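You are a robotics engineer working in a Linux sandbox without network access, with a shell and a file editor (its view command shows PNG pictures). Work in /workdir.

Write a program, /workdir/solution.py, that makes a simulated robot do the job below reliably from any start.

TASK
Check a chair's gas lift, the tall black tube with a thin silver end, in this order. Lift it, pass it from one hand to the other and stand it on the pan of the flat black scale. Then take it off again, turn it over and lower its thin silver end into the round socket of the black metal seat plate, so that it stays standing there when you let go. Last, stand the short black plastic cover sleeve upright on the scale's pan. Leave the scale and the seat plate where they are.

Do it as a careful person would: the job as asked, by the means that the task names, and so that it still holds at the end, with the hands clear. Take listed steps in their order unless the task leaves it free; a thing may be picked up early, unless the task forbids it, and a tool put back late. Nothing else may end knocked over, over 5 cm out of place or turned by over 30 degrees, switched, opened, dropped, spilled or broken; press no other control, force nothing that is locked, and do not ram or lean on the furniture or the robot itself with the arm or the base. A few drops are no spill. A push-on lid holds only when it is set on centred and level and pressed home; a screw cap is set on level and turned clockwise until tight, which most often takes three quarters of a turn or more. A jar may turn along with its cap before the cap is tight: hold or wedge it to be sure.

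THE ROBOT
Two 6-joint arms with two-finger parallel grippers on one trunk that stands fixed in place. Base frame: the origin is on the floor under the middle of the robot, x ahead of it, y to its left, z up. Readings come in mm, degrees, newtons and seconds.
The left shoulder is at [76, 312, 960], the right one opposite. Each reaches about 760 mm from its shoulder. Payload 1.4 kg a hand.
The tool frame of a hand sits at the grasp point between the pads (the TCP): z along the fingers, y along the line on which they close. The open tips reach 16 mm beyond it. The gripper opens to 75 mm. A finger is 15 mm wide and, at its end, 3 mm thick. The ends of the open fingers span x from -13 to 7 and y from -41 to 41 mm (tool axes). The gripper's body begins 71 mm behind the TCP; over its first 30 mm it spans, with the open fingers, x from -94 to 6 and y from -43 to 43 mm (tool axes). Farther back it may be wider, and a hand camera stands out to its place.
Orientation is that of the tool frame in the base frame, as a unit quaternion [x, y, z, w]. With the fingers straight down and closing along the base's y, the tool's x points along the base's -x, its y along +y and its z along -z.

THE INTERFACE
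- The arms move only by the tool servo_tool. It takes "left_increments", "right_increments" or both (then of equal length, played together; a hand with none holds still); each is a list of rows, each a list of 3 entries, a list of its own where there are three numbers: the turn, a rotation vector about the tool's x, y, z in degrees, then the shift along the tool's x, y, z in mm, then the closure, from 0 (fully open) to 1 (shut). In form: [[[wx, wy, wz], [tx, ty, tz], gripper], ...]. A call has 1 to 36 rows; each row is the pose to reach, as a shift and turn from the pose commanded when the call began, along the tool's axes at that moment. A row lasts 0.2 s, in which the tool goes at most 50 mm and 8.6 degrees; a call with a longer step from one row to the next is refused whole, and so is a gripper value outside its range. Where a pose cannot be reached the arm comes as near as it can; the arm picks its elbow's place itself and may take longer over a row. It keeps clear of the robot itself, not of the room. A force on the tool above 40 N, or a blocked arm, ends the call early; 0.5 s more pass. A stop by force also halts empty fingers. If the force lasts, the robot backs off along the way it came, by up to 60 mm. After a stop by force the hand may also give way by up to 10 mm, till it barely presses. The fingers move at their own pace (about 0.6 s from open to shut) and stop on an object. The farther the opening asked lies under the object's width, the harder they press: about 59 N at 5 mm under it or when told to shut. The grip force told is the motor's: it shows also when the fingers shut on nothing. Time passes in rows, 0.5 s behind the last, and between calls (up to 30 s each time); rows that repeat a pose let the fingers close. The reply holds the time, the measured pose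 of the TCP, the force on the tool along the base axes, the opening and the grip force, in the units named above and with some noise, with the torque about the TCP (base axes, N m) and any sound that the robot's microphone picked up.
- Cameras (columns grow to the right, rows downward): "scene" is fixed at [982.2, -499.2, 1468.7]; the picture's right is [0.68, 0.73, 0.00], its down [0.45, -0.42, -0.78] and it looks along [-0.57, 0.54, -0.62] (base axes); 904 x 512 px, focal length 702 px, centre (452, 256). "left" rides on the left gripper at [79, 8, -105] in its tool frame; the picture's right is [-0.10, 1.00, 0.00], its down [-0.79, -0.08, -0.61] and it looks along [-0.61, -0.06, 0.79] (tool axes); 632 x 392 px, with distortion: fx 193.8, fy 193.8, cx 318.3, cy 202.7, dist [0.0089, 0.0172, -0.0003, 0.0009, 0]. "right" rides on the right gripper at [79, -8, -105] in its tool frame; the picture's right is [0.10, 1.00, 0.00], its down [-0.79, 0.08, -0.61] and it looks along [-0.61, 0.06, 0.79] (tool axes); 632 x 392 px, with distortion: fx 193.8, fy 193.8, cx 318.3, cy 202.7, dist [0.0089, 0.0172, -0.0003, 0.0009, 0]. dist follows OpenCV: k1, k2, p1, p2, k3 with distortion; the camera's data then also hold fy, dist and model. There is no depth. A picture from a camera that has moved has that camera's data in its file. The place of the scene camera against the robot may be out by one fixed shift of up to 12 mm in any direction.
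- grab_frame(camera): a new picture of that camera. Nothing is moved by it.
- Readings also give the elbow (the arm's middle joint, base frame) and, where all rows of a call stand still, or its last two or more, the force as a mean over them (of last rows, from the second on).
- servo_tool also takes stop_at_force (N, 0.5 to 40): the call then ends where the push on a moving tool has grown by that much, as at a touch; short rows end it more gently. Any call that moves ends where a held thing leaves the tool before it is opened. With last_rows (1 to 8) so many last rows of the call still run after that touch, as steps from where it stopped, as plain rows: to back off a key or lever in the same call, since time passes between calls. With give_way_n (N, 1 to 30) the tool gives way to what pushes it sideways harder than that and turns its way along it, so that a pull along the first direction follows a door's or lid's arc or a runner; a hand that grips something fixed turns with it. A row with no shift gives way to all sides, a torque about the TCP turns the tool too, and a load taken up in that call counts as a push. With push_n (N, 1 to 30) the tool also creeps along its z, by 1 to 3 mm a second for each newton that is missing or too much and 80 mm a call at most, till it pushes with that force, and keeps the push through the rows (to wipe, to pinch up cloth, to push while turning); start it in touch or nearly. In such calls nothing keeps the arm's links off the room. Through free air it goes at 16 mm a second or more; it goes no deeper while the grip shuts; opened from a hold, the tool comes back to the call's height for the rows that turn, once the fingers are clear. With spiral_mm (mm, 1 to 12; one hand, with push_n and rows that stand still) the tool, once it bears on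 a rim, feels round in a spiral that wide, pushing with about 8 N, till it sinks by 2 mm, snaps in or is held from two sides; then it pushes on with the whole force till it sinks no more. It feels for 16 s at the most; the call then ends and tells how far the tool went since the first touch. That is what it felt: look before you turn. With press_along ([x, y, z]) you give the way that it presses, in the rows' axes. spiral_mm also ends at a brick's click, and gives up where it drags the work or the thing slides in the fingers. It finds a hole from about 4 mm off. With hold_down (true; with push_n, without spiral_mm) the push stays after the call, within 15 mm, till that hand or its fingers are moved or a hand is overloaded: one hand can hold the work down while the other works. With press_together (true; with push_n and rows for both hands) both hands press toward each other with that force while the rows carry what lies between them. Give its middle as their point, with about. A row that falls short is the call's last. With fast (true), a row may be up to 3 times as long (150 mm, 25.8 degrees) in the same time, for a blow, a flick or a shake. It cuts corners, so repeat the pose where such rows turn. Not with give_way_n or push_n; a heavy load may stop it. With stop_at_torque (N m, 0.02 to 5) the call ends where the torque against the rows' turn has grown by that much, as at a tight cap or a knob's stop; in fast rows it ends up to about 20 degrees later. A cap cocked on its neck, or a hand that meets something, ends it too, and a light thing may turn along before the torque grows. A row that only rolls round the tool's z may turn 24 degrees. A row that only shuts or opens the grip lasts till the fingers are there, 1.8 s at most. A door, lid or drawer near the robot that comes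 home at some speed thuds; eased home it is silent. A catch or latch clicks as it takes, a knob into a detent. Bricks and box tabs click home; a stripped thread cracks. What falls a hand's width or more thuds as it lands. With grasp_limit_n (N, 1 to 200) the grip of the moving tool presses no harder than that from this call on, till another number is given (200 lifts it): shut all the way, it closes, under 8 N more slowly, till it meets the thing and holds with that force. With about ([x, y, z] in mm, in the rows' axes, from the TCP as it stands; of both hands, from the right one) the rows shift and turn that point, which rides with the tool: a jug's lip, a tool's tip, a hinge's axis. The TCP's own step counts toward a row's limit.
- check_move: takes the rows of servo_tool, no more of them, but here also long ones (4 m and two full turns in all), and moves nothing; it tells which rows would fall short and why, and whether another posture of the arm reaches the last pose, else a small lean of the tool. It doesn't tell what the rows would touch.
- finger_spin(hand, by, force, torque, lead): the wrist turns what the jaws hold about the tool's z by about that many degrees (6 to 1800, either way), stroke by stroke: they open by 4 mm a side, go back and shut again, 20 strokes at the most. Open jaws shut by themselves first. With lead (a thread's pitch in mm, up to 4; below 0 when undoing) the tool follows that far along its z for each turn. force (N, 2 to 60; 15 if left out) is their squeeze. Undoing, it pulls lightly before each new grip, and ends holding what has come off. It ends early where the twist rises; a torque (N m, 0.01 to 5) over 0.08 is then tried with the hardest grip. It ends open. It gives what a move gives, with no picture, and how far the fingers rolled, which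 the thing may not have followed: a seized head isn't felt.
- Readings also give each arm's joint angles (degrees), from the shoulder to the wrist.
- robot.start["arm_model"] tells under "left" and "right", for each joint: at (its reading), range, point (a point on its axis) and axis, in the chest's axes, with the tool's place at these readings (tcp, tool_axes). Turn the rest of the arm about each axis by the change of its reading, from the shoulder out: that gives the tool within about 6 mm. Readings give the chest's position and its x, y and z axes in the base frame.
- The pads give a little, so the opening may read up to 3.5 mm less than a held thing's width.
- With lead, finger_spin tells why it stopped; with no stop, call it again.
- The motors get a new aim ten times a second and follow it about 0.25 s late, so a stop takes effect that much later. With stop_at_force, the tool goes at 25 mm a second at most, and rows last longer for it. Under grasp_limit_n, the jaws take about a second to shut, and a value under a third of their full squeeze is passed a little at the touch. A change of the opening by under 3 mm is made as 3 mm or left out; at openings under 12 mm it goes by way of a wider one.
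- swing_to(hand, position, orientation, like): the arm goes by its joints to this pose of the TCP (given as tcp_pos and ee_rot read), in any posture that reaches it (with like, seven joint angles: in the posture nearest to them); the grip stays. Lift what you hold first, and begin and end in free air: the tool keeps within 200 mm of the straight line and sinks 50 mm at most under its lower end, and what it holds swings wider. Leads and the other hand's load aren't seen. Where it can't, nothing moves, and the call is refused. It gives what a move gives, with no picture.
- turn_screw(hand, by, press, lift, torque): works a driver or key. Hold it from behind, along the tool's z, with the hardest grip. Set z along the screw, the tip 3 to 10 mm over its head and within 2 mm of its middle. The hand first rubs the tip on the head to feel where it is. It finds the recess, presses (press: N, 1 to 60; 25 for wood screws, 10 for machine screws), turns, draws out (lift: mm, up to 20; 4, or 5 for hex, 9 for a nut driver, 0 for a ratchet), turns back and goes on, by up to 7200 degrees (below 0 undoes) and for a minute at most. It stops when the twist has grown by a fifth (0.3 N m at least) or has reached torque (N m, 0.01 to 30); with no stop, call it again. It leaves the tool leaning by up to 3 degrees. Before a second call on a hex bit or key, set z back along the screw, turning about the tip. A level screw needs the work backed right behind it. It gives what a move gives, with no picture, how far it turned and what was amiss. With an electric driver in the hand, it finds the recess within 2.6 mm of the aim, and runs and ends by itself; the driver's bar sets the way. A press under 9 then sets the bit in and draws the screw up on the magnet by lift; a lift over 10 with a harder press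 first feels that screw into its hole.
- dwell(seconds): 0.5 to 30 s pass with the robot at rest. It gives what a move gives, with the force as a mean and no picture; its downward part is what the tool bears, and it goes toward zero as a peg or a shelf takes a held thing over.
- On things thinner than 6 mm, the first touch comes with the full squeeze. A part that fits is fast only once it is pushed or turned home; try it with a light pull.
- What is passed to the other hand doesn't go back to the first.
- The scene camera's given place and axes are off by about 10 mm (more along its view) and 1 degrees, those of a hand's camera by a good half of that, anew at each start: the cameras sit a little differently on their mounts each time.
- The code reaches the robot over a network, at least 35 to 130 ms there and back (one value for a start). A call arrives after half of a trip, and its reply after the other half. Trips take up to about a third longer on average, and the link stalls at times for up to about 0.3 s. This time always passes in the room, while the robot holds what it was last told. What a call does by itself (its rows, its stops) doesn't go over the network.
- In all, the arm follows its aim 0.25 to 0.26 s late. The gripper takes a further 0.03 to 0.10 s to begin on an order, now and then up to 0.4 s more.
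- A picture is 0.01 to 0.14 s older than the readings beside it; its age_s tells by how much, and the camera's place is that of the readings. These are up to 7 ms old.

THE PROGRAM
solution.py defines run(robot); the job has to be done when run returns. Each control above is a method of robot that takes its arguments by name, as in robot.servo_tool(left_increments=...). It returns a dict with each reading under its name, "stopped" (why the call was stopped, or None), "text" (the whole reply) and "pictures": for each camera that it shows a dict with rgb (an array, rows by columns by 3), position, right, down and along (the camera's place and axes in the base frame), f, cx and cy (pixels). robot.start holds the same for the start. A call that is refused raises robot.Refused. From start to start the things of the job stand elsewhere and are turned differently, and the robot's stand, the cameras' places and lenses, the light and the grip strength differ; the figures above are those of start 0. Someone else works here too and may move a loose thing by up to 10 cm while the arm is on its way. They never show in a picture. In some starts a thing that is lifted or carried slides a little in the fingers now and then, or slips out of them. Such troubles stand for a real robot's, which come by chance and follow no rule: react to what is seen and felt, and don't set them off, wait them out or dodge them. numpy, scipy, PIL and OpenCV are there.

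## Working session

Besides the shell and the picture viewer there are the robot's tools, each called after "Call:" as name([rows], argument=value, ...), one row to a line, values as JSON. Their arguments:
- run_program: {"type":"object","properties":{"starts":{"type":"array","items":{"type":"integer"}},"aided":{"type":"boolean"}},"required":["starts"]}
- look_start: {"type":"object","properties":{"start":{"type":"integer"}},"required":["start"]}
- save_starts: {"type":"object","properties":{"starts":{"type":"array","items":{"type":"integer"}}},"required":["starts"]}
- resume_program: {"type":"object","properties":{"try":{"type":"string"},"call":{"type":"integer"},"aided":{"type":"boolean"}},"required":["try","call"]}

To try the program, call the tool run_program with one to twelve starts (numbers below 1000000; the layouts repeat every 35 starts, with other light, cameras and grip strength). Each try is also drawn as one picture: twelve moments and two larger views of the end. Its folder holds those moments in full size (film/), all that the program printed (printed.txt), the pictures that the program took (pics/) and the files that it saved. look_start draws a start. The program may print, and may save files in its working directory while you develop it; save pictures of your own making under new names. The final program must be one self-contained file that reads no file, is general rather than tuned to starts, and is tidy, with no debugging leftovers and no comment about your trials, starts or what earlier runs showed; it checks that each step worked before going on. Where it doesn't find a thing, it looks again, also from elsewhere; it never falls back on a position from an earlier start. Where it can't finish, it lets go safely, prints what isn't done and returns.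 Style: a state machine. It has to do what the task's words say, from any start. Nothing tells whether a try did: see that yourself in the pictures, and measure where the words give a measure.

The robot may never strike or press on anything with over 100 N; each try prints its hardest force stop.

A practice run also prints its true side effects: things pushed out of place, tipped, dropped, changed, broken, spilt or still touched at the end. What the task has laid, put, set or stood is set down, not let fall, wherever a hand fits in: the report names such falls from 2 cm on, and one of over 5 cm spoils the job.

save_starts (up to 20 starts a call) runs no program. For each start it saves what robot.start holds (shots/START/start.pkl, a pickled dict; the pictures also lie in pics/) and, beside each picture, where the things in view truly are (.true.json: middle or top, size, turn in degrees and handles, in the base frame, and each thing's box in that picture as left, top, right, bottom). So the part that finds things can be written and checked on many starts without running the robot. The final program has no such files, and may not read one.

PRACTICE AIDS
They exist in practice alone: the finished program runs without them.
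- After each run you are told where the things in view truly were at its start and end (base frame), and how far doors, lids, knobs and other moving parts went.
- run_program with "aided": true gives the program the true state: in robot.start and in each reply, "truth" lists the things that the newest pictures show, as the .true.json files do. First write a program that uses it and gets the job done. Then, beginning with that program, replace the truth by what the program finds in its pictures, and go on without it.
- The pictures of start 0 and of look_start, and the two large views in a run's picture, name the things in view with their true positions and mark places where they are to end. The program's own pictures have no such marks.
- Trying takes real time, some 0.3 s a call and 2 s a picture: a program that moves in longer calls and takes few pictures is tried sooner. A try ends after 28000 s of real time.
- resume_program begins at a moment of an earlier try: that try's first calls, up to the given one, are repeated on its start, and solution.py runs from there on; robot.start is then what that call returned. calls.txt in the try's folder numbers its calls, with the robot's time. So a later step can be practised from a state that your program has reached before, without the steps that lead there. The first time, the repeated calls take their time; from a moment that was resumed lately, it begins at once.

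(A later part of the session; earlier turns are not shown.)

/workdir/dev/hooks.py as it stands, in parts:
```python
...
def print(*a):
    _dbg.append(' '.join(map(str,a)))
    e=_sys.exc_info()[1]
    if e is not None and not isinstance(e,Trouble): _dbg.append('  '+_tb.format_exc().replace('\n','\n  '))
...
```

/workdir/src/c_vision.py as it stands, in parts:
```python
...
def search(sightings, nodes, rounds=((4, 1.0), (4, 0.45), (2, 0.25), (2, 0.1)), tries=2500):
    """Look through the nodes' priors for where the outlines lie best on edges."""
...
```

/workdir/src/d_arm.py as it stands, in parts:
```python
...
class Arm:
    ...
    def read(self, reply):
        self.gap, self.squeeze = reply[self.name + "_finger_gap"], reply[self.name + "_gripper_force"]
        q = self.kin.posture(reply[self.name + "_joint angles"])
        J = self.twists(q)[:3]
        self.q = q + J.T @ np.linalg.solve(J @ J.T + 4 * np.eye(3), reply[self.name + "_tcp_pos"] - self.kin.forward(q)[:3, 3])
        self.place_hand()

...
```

View /tmp/m.png

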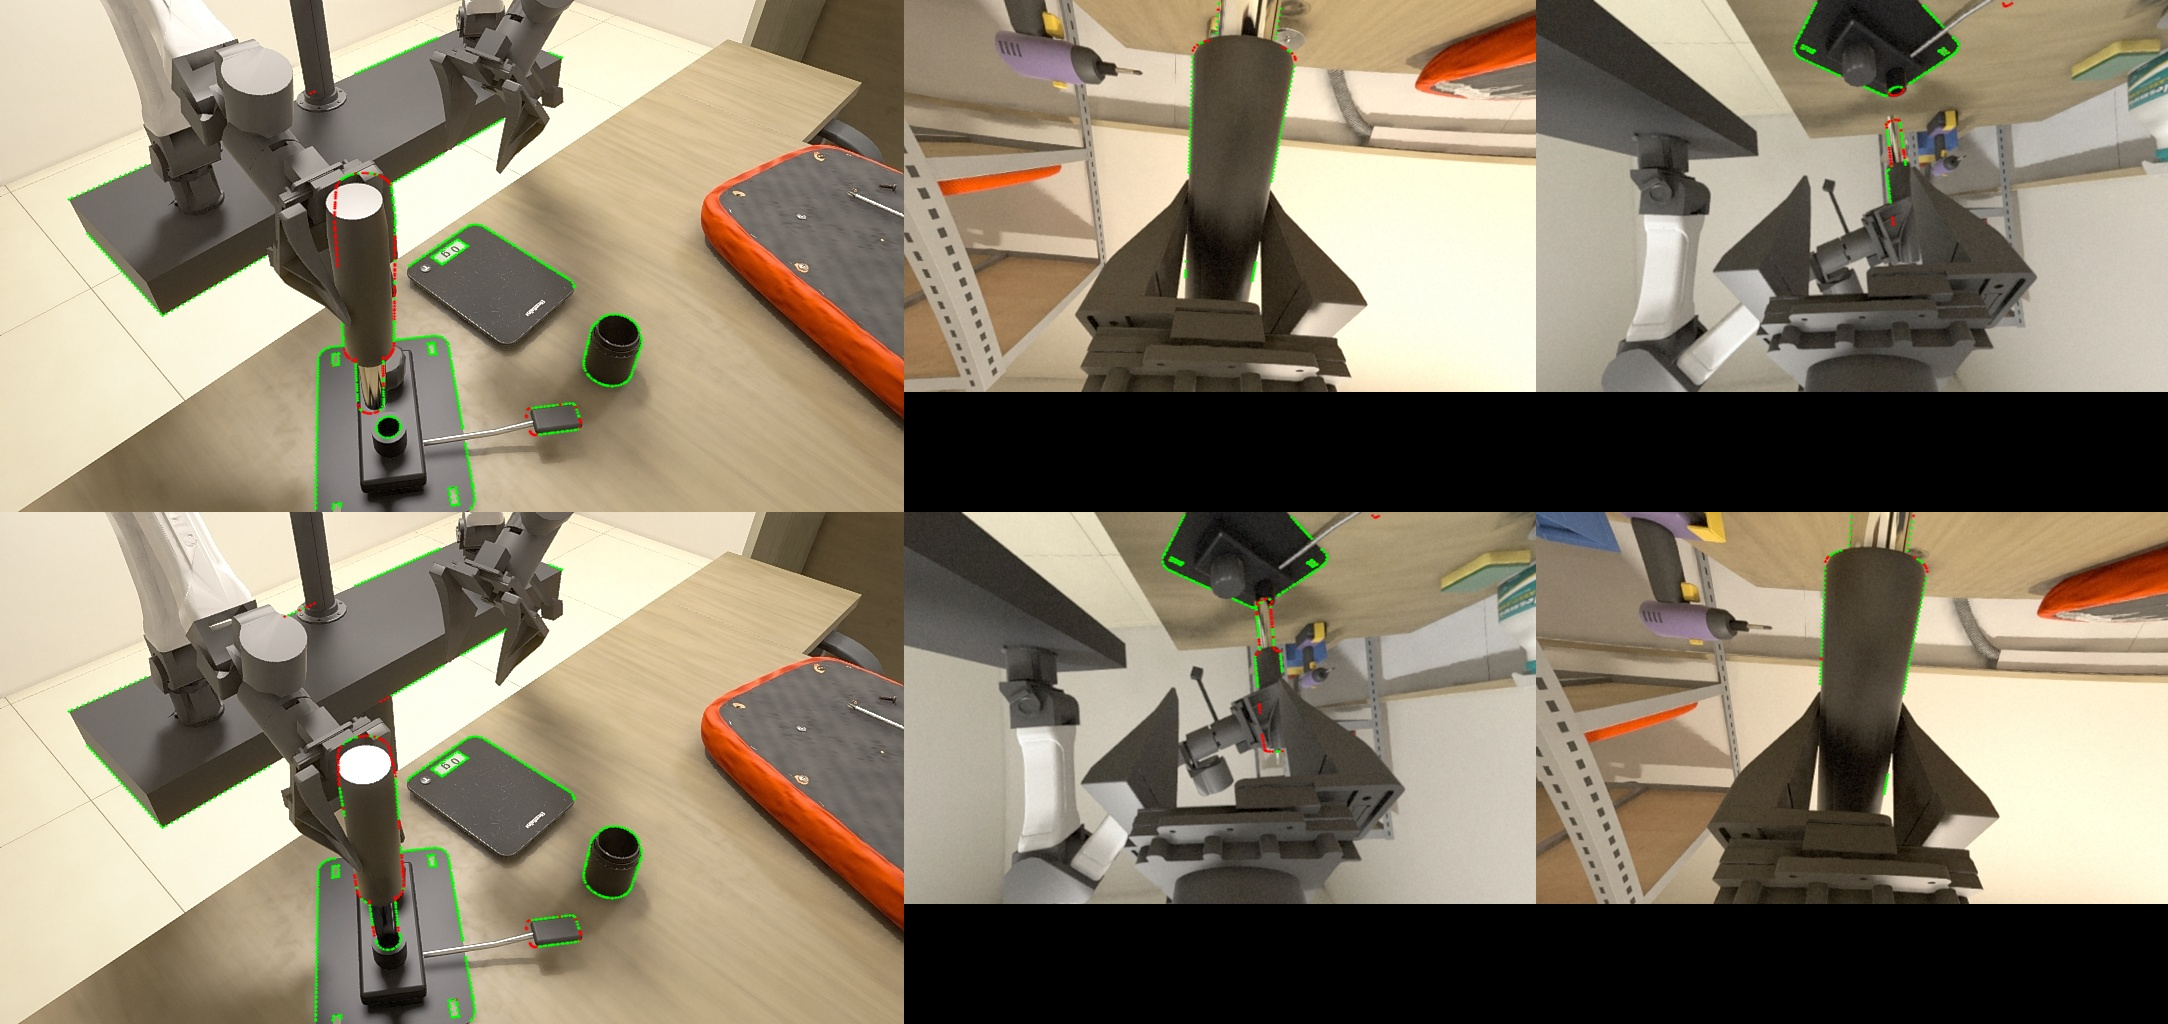

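Call:
resume_program(try="040_start125", call=67, aided=true)

```text
start 125: the program ran to its end; ended at 124 s after 2 calls; force stops 0; side effects: gas lift is still touched; picture: runs/041_start125/film.png
truly, at the start (base frame, mm): gas lift middle [505.0, 293.0, 860.0], turned 59.0 degrees; parts scale pan top [492.0, 40.0, 733.0], turned -90.0 degrees; gas lift socket top [537.0, -175.0, 746.0], turned 177.0 degrees; gas lift cover middle [721.0, 30.0, 746.0], turned -119.0 degrees; height lever middle [356.0, -165.0, 746.0], turned to -0.0 degrees (shut 0.0, open 6.0); parts scale tare button middle [388.0, -15.0, 734.0], slid to -0.0 (shut 0.0, open 2.0); parts scale middle [474.0, 40.0, 724.0], turned -90.0 degrees; tilt tension knob middle [532.0, -272.0, 764.0], turned to 0.0 degrees (shut 0.0, open 720.0); seat plate middle [535.0, -220.0, 746.0], turned 177.0 degrees
truly, at the end (base frame, mm): gas lift middle [495.0, 43.0, 878.0], turned 10.0 degrees; parts scale pan top [492.0, 40.0, 733.0], turned -90.0 degrees; gas lift socket top [537.0, -175.0, 746.0], turned 177.0 degrees; gas lift cover middle [721.0, 30.0, 746.0], turned -119.0 degrees; parts scale middle [474.0, 40.0, 724.0], turned -90.0 degrees; parts scale tare button middle [388.0, -15.0, 734.0], slid to -0.0 (shut 0.0, open 2.0); inner sleeve of the cover middle [721.0, 30.0, 762.0], slid to -0.0 (shut 0.0, open 46.0); middle sleeve of the cover middle [721.0, 30.0, 754.0], slid to -0.0 (shut 0.0, open 46.0); height lever middle [356.0, -165.0, 746.0], turned to -0.0 degrees (shut 0.0, open 6.0); seat plate middle [535.0, -220.0, 746.0], turned 177.0 degrees; tilt tension knob middle [532.0, -272.0, 764.0], turned to 0.0 degrees (shut 0.0, open 720.0)
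truly, parts that move: height lever turns from 0 (shut) to 6 (open) degrees: -0 at the start, -0 to -0 on the way, -0 at the end; parts scale tare button slides from 0 (shut) to 2 (open) mm: -0 at the start, -0 to -0 on the way, -0 at the end; tilt tension knob turns from 0 (shut) to 720 (open) degrees: 0 at the start, 0 to 0 on the way, 0 at the end; inner sleeve of the cover slides from 0 (shut) to 46 (open) mm: -0 at the start, -0 to -0 on the way, -0 at the end; middle sleeve of the cover slides from 0 (shut) to 46 (open) mm: -0 at the start, -0 to -0 on the way, -0 at the end
t: 121.4
left_tcp_pos: [217.5, 441.8, 1095.4]
left_ee_rot: [-0.355, 0.919, 0.062, 0.162]
left_ft_force: [0.3, 0.4, 0.3]
left_wrist_torque: [0.05, 0.03, 0.03]
left_finger_gap: 74.8
left_gripper_force: 0.1
left_joint angles: [-42.0, -15.4, 0.0, 90.3, 85.0, 90.0, 0.2]
left_elbow: [23.0, 267.0, 1215.0]
right_tcp_pos: [512.9, 64.3, 1008.1]
right_ee_rot: [-0.202, 0.597, 0.274, 0.726]
right_ft_force: [1.0, 0.6, 3.7]
right_wrist_torque: [-0.11, 0.2, 0.07]
right_finger_gap: 23.8
right_gripper_force: 52.1
right_joint angles: [38.4, 32.5, 0.0, 117.2, -71.6, 89.0, 2.2]
right_elbow: [187.2, -200.0, 1183.0]
chest position: [-0.0, -0.0, 959.9]
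chest axes: [[1.0, 0.0, 0.0], [0.0, 1.0, 0.0], [0.0, 0.0, 1.0]]
start stopped (right hand): the held thing left the tool; the commanded pose is now the measured one [512.9, 64.3, 1008.1] [38.4, 32.5, 0.0, 117.2, -71.6, 89.0, 2.2] 23.8
still None [513.2, 64.0, 1007.9] [38.3, 32.5, 0.0, 117.2, -71.6, 89.0, 2.2] 23.8
still None [513.2, 64.0, 1007.9] [38.3, 32.5, 0.0, 117.2, -71.6, 89.0, 2.2] 23.8
t: 123.7
left_tcp_pos: [217.5, 441.8, 1095.3]
left_ee_rot: [-0.355, 0.919, 0.062, 0.162]
left_ft_force: [-0.3, 0.3, 0.1]
left_mean force: [0.61, -0.17, 0.06]
left_wrist_torque: [0.03, -0.03, 0.01]
left_finger_gap: 74.8
left_gripper_force: 0.0
left_joint angles: [-42.0, -15.4, 0.0, 90.3, 85.0, 90.0,
```

```bash
cd /workdir && python3 - <<'EOF'
import glob,re,numpy as np
rows=[]
for f in sorted(glob.glob('runs/0[3-4]*/dbg.txt')):
    txt=open(f).read()
    for blk in re.split(r'\nSTATE ',txt):
        if not blk.startswith('insert'): continue
        L=[l for l in blk.split('\n') if l.startswith('  L') and ' tip ' in l and ' dip' in l]
        if not L: continue
        E=[re.search(r't([\d.]+) err \[(\S+) (\S+) (\S+)\] (\d+)',l) for l in L]
        E=np.array([[float(x) for x in e.groups()] for e in E if e])
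        sh=np.array([[float(x) if x!='-' else np.nan for x in re.search(r'ga:(\S+)',l)[1].split('/')] for l in L[1:] if len(re.search(r'ga:(\S+)',l)[1].split('/'))==3] or [[np.nan]*3])
        rows.append((f.split('/')[1],len(L),E[1:,1:4].mean(0).round(1) if len(E)>1 else None,np.abs(E[1:,0]-E[1:,4]).mean().round(1) if len(E)>1 else None,np.nanmean(sh,0).round(),'Trouble' in blk))
n=np.array([r[1] for r in rows]); print(len(rows),'inserts; looks pct',np.percentile(n,[25,50,75,90,100]))
Z=np.array([r[2] for r in rows if r[2] is not None]); print(len(Z),'err mean',Z.mean(0),'sd',Z.std(0),'abs z pct',np.percentile(np.abs(Z[:,2]),[50,75,90,100]))
for r in rows:
    if r[1]>9 or r[5] or (r[2] is not None and abs(r[2][2])>2): print(*r)
EOF
ls runs/040_start12[0-4]/v*.jpg | wc -l; ls runs/037_start230 | head -8; ls shots | wc -l
```

```text
70 inserts; looks pct [ 5.  6.  7. 12. 73.]
70 err mean [ -3.32571429  -0.99857143 -22.85142857] sd [ 5.7373634   2.13685302 38.3061567 ] abs z pct [ 0.8   55.425 91.11  93.1  ]
030_start78 12 [-0.4  2.  -0.9] 0.9 [44. 83. 82.] False
035_start208 8 [-13.  -5. -93.] 162.8 [72. 69. 56.] True
035_start208 7 [-14.4  -5.7 -93.1] 161.2 [72. 71. 57.] True
035_start208 9 [ -9.9  -2.8 -91.1] 165.9 [72. 58. 66.] True
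035_start208 9 [-10.7  -3.8 -92.6] 165.4 [73. 56. 62.] True
035_start208 6 [-13.9  -4.1 -83.4] 158.3 [71. 56. 68.] True
035_start208 7 [-11.4  -3.4 -76.1] 161.7 [67. 68. 78.] True
035_start208 6 [-12.3  -3.8 -71.4] 159.0 [63. 75. 80.] True
035_start208 8 [ -4.8  -1.6 -71.8] 171.7 [62. 76. 86.] True
035_start208 9 [-10.3  -3.1 -92.4] 166.4 [77. 68. 86.] True
035_start208 6 [-16.4  -4.9 -90.6] 158.3 [76. 70. 87.] True
035_start208 10 [ -9.5  -3.  -92.3] 166.7 [75. 67. 86.] True
035_start208 7 [-13.4  -3.7 -90. ] 160.9 [74. 69. 84.] True
035_start208 7 [-13.2  -3.8 -89.2] 161.2 [74. 69. 85.] True
035_start208 9 [-10.5  -3.1 -91.2] 165.4 [76. 69. 82.] True
035_start208 6 [-17.1  -4.4 -89.8] 156.6 [75. 70. 75.] True
035_start208 7 [-15.2  -3.7 -92.3] 160.5 [76. 61. 76.] True
035_start208 7 [-13.1  -3.2 -87.6] 160.8 [75. 65. 78.] True
035_start208 7 [-13.9  -3.3 -89.8] 161.3 [78. 62. 77.] True
036_start208 19 [ 0.  -0.5  0. ] 0.2 [79. 85. 89.] False
036_start218 21 [ 0.9 -1.5 -2.1] 0.9 [69. 71. 89.] False
036_start219 12 [-0.2 -0.3 -0. ] 0.2 [70. 95. 92.] False
036_start221 15 [-0.2 -0.7 -0.2] 0.2 [72. 85. 86.] False
036_start222 73 [ 1.6  2.2 -0.2] 0.6 [86. 82. 91.] False
040_start122 12 [12.   8.9 -7.5] 5.3 [45. 39. 61.] True
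040_start126 33 [-0.9 -0.   5.3] 3.8 [63. 51. 85.] True
040_start246 10 [-0.1 -0.3 -0.3] 0.5 [90. 79. 93.] False
381
calls.txt
film.png
printed.txt
solution.py
57
```

```bash
cd /workdir && python3 - <<'EOF'
import glob,re,numpy as np,cv2,os
ims=[]
for f in sorted(glob.glob('runs/036*/dbg.txt')+glob.glob('runs/040*/dbg.txt')):
    txt=open(f).read()
    blk=[b for b in re.split(r'\nSTATE ',txt) if b.startswith('insert') and ' tip ' in b]
    if not blk: continue
    L=[l for l in blk[0].split('\n') if l.startswith('  L') and ' tip ' in l and ' dip' in l]
    l=L[min(1,len(L)-1)]; n=int(l.split()[0][1:]); p=f[:-7]+f'v{n:03d}.jpg'
    if not os.path.exists(p): continue
    c=np.array([float(x) for x in re.search(r'\| \[(.*?)\]',l)[1].split()])+[0,0,40]
    d=c-[982.2,-499.2,1468.7]; R=np.array([[.68,.73,0],[.45,-.42,-.78],[-.57,.54,-.62]]); x=R@d; u=(x[:2]/x[2]*702+[452,256]).astype(int)
    im=cv2.copyMakeBorder(cv2.imread(p)[:,:904],200,200,200,200,0)[u[1]+200-130:u[1]+200+150,u[0]+200-55:u[0]+200+55]
    im=cv2.resize(im,None,fx=1.6,fy=1.6,interpolation=cv2.INTER_CUBIC); cv2.putText(im,f.split('start')[1][:3],(2,14),0,.5,(0,255,255),1); ims.append(im)
print(len(ims)); ims=ims[:20]
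while len(ims)%10: ims.append(0*ims[0])
cv2.imwrite('/tmp/m.png',np.vstack([np.hstack(ims[i:i+10]) for i in range(0,len(ims),10)]))
EOF
grep -v "^  find" runs/040_start122/dbg.txt | awk '/^STATE insert/{f=1} f' | cut -c1-200 | head -24;  grep -v "^  find" runs/036_start222/dbg.txt | awk '/^STATE insert/{f=1} f' | cut -c1-200 | sed -n '1,12p;66,82p'
```

```text
20
STATE insert 225 t 425.3
  226 go r 1 [-17, -28, 56, -4, 47, -17] [0.9 -0.3 3.1][-0.3 -0.3 0.2]
  228 go l 1 [-37, 48, -46, 73, -43, 67] [-2.1 -0.6 -4.4][0.5 0.3 -0.1]
  L231 srl se:95/-/93 sc:94/-/- co:98/-/- ga:66/85/- | [388.2 -279.4 980.5] t178.8 err [-0.8 0.6 0.5] 179 s109 dip-18 dep-5 tip [5.8 -0.9 120.6] 1.3s
  L236 slr se:89/95/- sc:93/-/94 co:98/-/86 ga:38/37/88 | [387.2 -277.5 927.9] t177.1 err [2.2 3.5 1.9] 180 s108 dip-20 dep-5 tip [7.9 5.3 68.1] 1.3s
  L240 slr se:88/95/- sc:94/-/85 co:98/-/84 ga:30/20/76 | [387.8 -277.2 923.1] t178.4 err [5.8 5.8 -1.9] 177 s106 dip-21 dep-6 tip [5.2 4.1 63.2] 1.2s
  reconsidered
  L244 slr se:90/96/- sc:94/-/88 co:98/-/- ga:56/-/53 | [389.5 -276.3 923.1] t179.4 err [9.5 7.7 -4.9] 175 s103 dip-22 dep-10 tip [4.9 3.9 63.1] 1.7s
  reconsidered
  L249 slr se:90/96/- sc:94/-/78 co:98/-/- ga:30/36/52 | [388.2 -278.5 918.3] t177.6 err [9.2 6.5 -3.7] 176 s104 dip-23 dep-9 tip [8.7 0.7 58.4] 1.8s
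  L253 slr se:93/96/- sc:93/-/86 co:98/-/- ga:30/33/49 | [384.3 -277.1 925.4] t178.3 err [10.3 8.9 -5.6] 174 s102 dip-24 dep-9 tip [2.0 4.6 65.5] 1.3s
  reconsidered
  L259 slr se:93/96/- sc:94/-/71 co:98/-/- ga:57/-/48 | [389.0 -276.0 923.5] t179.3 err [15.0 10.0 -9.5] 172 s100 dip-25 dep-14 tip [5.2 2.2 63.5] 1.6s
  reconsidered
  L264 slr se:93/96/- sc:94/-/78 co:98/-/- ga:34/41/53 | [386.5 -274.8 910.3] t177.8 err [16.5 12.2 -10.7] 172 s98 dip-26 dep-15 tip [5.9 6.2 50.4] 1.6s
  L268 slr se:96/96/- sc:95/-/78 co:98/-/- ga:30/-/52 | [385.2 -280.2 925.4] t178.8 err [16.2 12.8 -12.6] 170 s97 dip-28 dep-15 tip [2.6 -0.7 65.4] 1.2s
  reconsidered
  L273 slr se:95/95/- sc:94/-/83 co:98/-/- ga:62/-/60 | [390.4 -276.6 924.0] t179.3 err [21.4 14.4 -16.0] 169 s95 dip-28 dep-19 tip [6.5 1.8 64.0] 1.6s
  reconsidered
  L279 slr se:95/95/- sc:93/-/81 co:98/-/- ga:60/16/70 | [390.9 -277.4 910.0] t179.9 err [26.9 17.6 -19.0] 168 s92 dip-28 dep-25 tip [5.3 1.5 50.0] 1.6s
  280 line r [0.9 -0.8 1.3][-0.1 -0.5 0.0] tip [2.6 -1.2 29.5]
  reconsidered
  L285 slr se:95/92/96 sc:95/-/88 co:98/-/- ga:66/88/72 | [326.4 -298.2 872.0] t158.9 err [-0.6 -1.2 -0.0] 159 s110 dip-17 dep-5 tip [-110.2 -30.3 21.7] 1.7s
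Trouble in insert: the rod doesn't go home in the socket
STATE insert 139 t 269.3
  140 go r 2 [2, 1, 39, -25, -2, 0] [0.2 -2.1 -0.1][-0.0 0.2 -0.1]
  142 go l 1 [-33, 21, -3, 27, -31, 30] [-1.0 -1.8 -0.6][0.2 0.1 -0.1]
  L145 srl se:97/-/92 sc:96/-/- ga:87/89/85 co:98/-/- | [528.3 -284.3 976.7] t179.6 err [1.3 1.7 -1.3] 180 s115 dip-16 dep0 tip [0.9 0.2 116.7] 1.2s
  L150 slr se:96/92/- sc:95/-/- ga:87/88/91 co:99/-/91 | [528.1 -285.9 928.5] t179.4 err [1.1 3.1 -0.5] 179 s115 dip-16 dep0 tip [0.1 -3.4 68.5] 1.2s
  L154 slr se:97/88/- sc:96/-/- ga:86/89/93 co:98/-/89 | [527.7 -283.5 926.9] t179.7 err [1.7 2.5 -0.1] 180 s115 dip-17 dep0 tip [0.0 0.1 66.9] 1.2s
  L158 slr se:97/90/- sc:96/-/- ga:83/85/92 co:98/-/88 | [527.1 -284.6 927.3] t179.7 err [2.1 2.4 0.3] 179 s115 dip-16 dep0 tip [-2.1 -0.7 67.3] 1.3s
  L162 slr se:96/89/- sc:96/-/- ga:85/88/94 co:98/-/88 | [527.9 -284.5 926.8] t179.8 err [1.9 2.5 -0.2] 180 s115 dip-16 dep0 tip [-0.1 -0.9 66.8] 1.2s
  L166 slr se:96/92/- sc:96/-/- ga:86/80/89 co:98/-/86 | [532.0 -283.9 922.0] t178.6 err [2.0 2.1 -0.0] 179 s115 dip-16 dep0 tip [7.0 0.0 62.0] 1.2s
  L170 slr se:97/90/- sc:96/-/- ga:84/86/93 co:99/-/88 | [527.0 -283.9 927.3] t179.8 err [2.0 2.1 0.3] 179 s114 dip-16 dep0 tip [-1.8 0.3 67.3] 1.2s
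  L174 slr se:96/93/- sc:97/-/- ga:88/82/90 co:98/-/87 | [531.8 -283.7 921.9] t178.4 err [1.8 2.3 -0.1] 179 s115 dip-15 dep-0 tip [7.5 0.9 62.0] 1.3s
  L178 slr se:97/90/- sc:96/-/- ga:86/84/91 co:98/-/90 | [528.0 -287.0 926.7] t179.9 err [2.0 2.0 -0.3] 179 s114 dip-15 dep-0 tip [-0.1 -2.7 66.7] 1.3s
  L399 slr se:96/91/- sc:96/-/- ga:85/83/92 co:98/-/- | [525.2 -282.1 924.7] t179.6 err [1.2 1.9 -0.3] 179 s114 dip-9 dep1 tip [-4.3 1.9 64.7] 1.3s
  L403 slr se:96/89/- sc:96/-/- ga:85/87/93 co:98/-/- | [525.8 -281.3 927.6] t179.5 err [1.8 1.7 -1.4] 179 s114 dip-8 dep1 tip [-3.2 3.9 67.6] 1.2s
  L407 slr se:95/89/- sc:96/-/- ga:83/87/93 co:98/-/- | [526.2 -281.6 927.3] t179.8 err [1.2 2.4 -0.7] 180 s114 dip-8 dep1 tip [-2.0 3.1 67.3] 1.2s
  L411 slr se:96/90/- sc:96/-/- ga:84/83/94 co:99/-/- | [525.7 -282.8 926.1] t179.7 err [1.7 2.2 -0.9] 180 s114 dip-8 dep1 tip [-2.5 0.6 66.1] 1.2s
  L415 slr se:95/89/- sc:96/-/- ga:85/88/93 co:98/-/- | [525.7 -281.0 926.3] t179.7 err [1.7 2.0 -0.7] 179 s114 dip-9 dep1 tip [-3.5 3.4 66.3] 1.2s
  L419 slr se:97/92/- sc:96/-/- ga:87/84/92 co:98/-/- | [528.7 -280.2 921.4] t178.7 err [0.7 2.8 -0.6] 179 s114 dip-8 dep2 tip [3.4 4.4 61.4] 1.1s
  L423 slr se:96/91/- sc:96/-/- ga:86/87/91 co:98/-/- | [527.5 -286.0 926.6] t179.8 err [1.5 3.0 -0.4] 180 s114 dip-8 dep1 tip [-0.7 -2.3 66.6] 1.2s
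  L427 slr se:96/93/- sc:97/-/- ga:85/80/91 co:98/-/- | [527.4 -288.3 926.7] t179.8 err [1.4 2.7 -0.3] 180 s114 dip-8 dep2 tip [-1.0 -3.9 66.7] 1.2s
  L431 slr se:95/93/- sc:97/-/- ga:86/85/92 co:98/-/- | [527.3 -287.0 927.1] t180.0 err [1.3 3.0 -0.9] 180 s114 dip-8 dep2 tip [-1.1 -3.0 67.1] 1.2s
  L435 slr se:95/93/- sc:96/-/- ga:86/85/92 co:98/-/77 | [528.2 -286.3 912.5] t179.4 err [1.2 2.7 -0.5] 180 s114 dip-8 dep2 tip [1.3 -2.5 52.5] 1.2s
  436 line r [1.0 -1.8 3.1][-0.1 -0.6 -0.5] tip [2.8 -2.1 31.1]
  L441 slr se:95/92/- sc:96/-/- ga:85/86/91 co:98/-/81 | [529.2 -285.5 890.4] t179.8 err [1.2 3.5 -1.6] 180 s114 dip-8 dep2 tip [1.4 -1.3 30.4] 1.2s
  442 grip r 0.0 75.0
  443 line r [0.2 -1.0 0.6][0.3 0.0 -0.2]
  L445 sr se:96/- sc:96/- ga:92/92 co:98/88 | [528.9 -285.0 891.0] t179.8 err [0.9 4.0 -1.0] 180 tip [0.9 -1.1 31.0] 0.8s
STATE take_cover 445 t 815.8
  hold left -inf None
```

View /tmp/m.png

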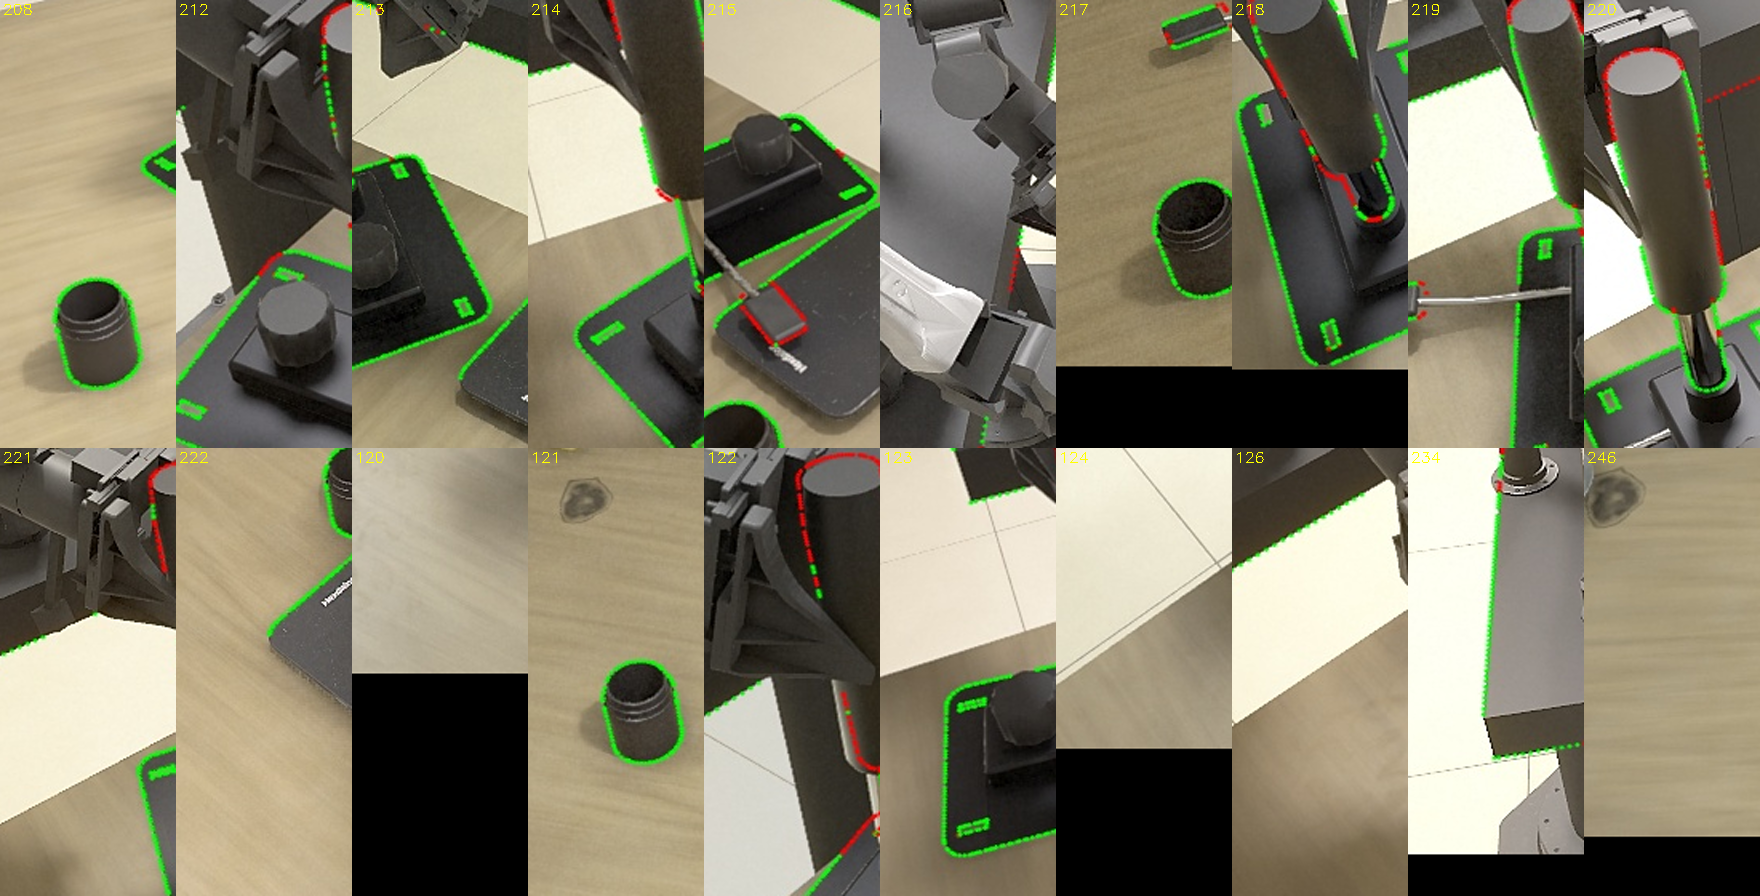

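```bash
cd /workdir && python3 - <<'EOF'
import cv2,numpy as np
a=[cv2.imread(f'/workdir/runs/040_start122/v{n}.jpg') for n in (231,236,240)]
cv2.imwrite('/tmp/m.png',np.vstack([x[:440,150:] for x in a]))
EOF
```

```text
(no output)
```

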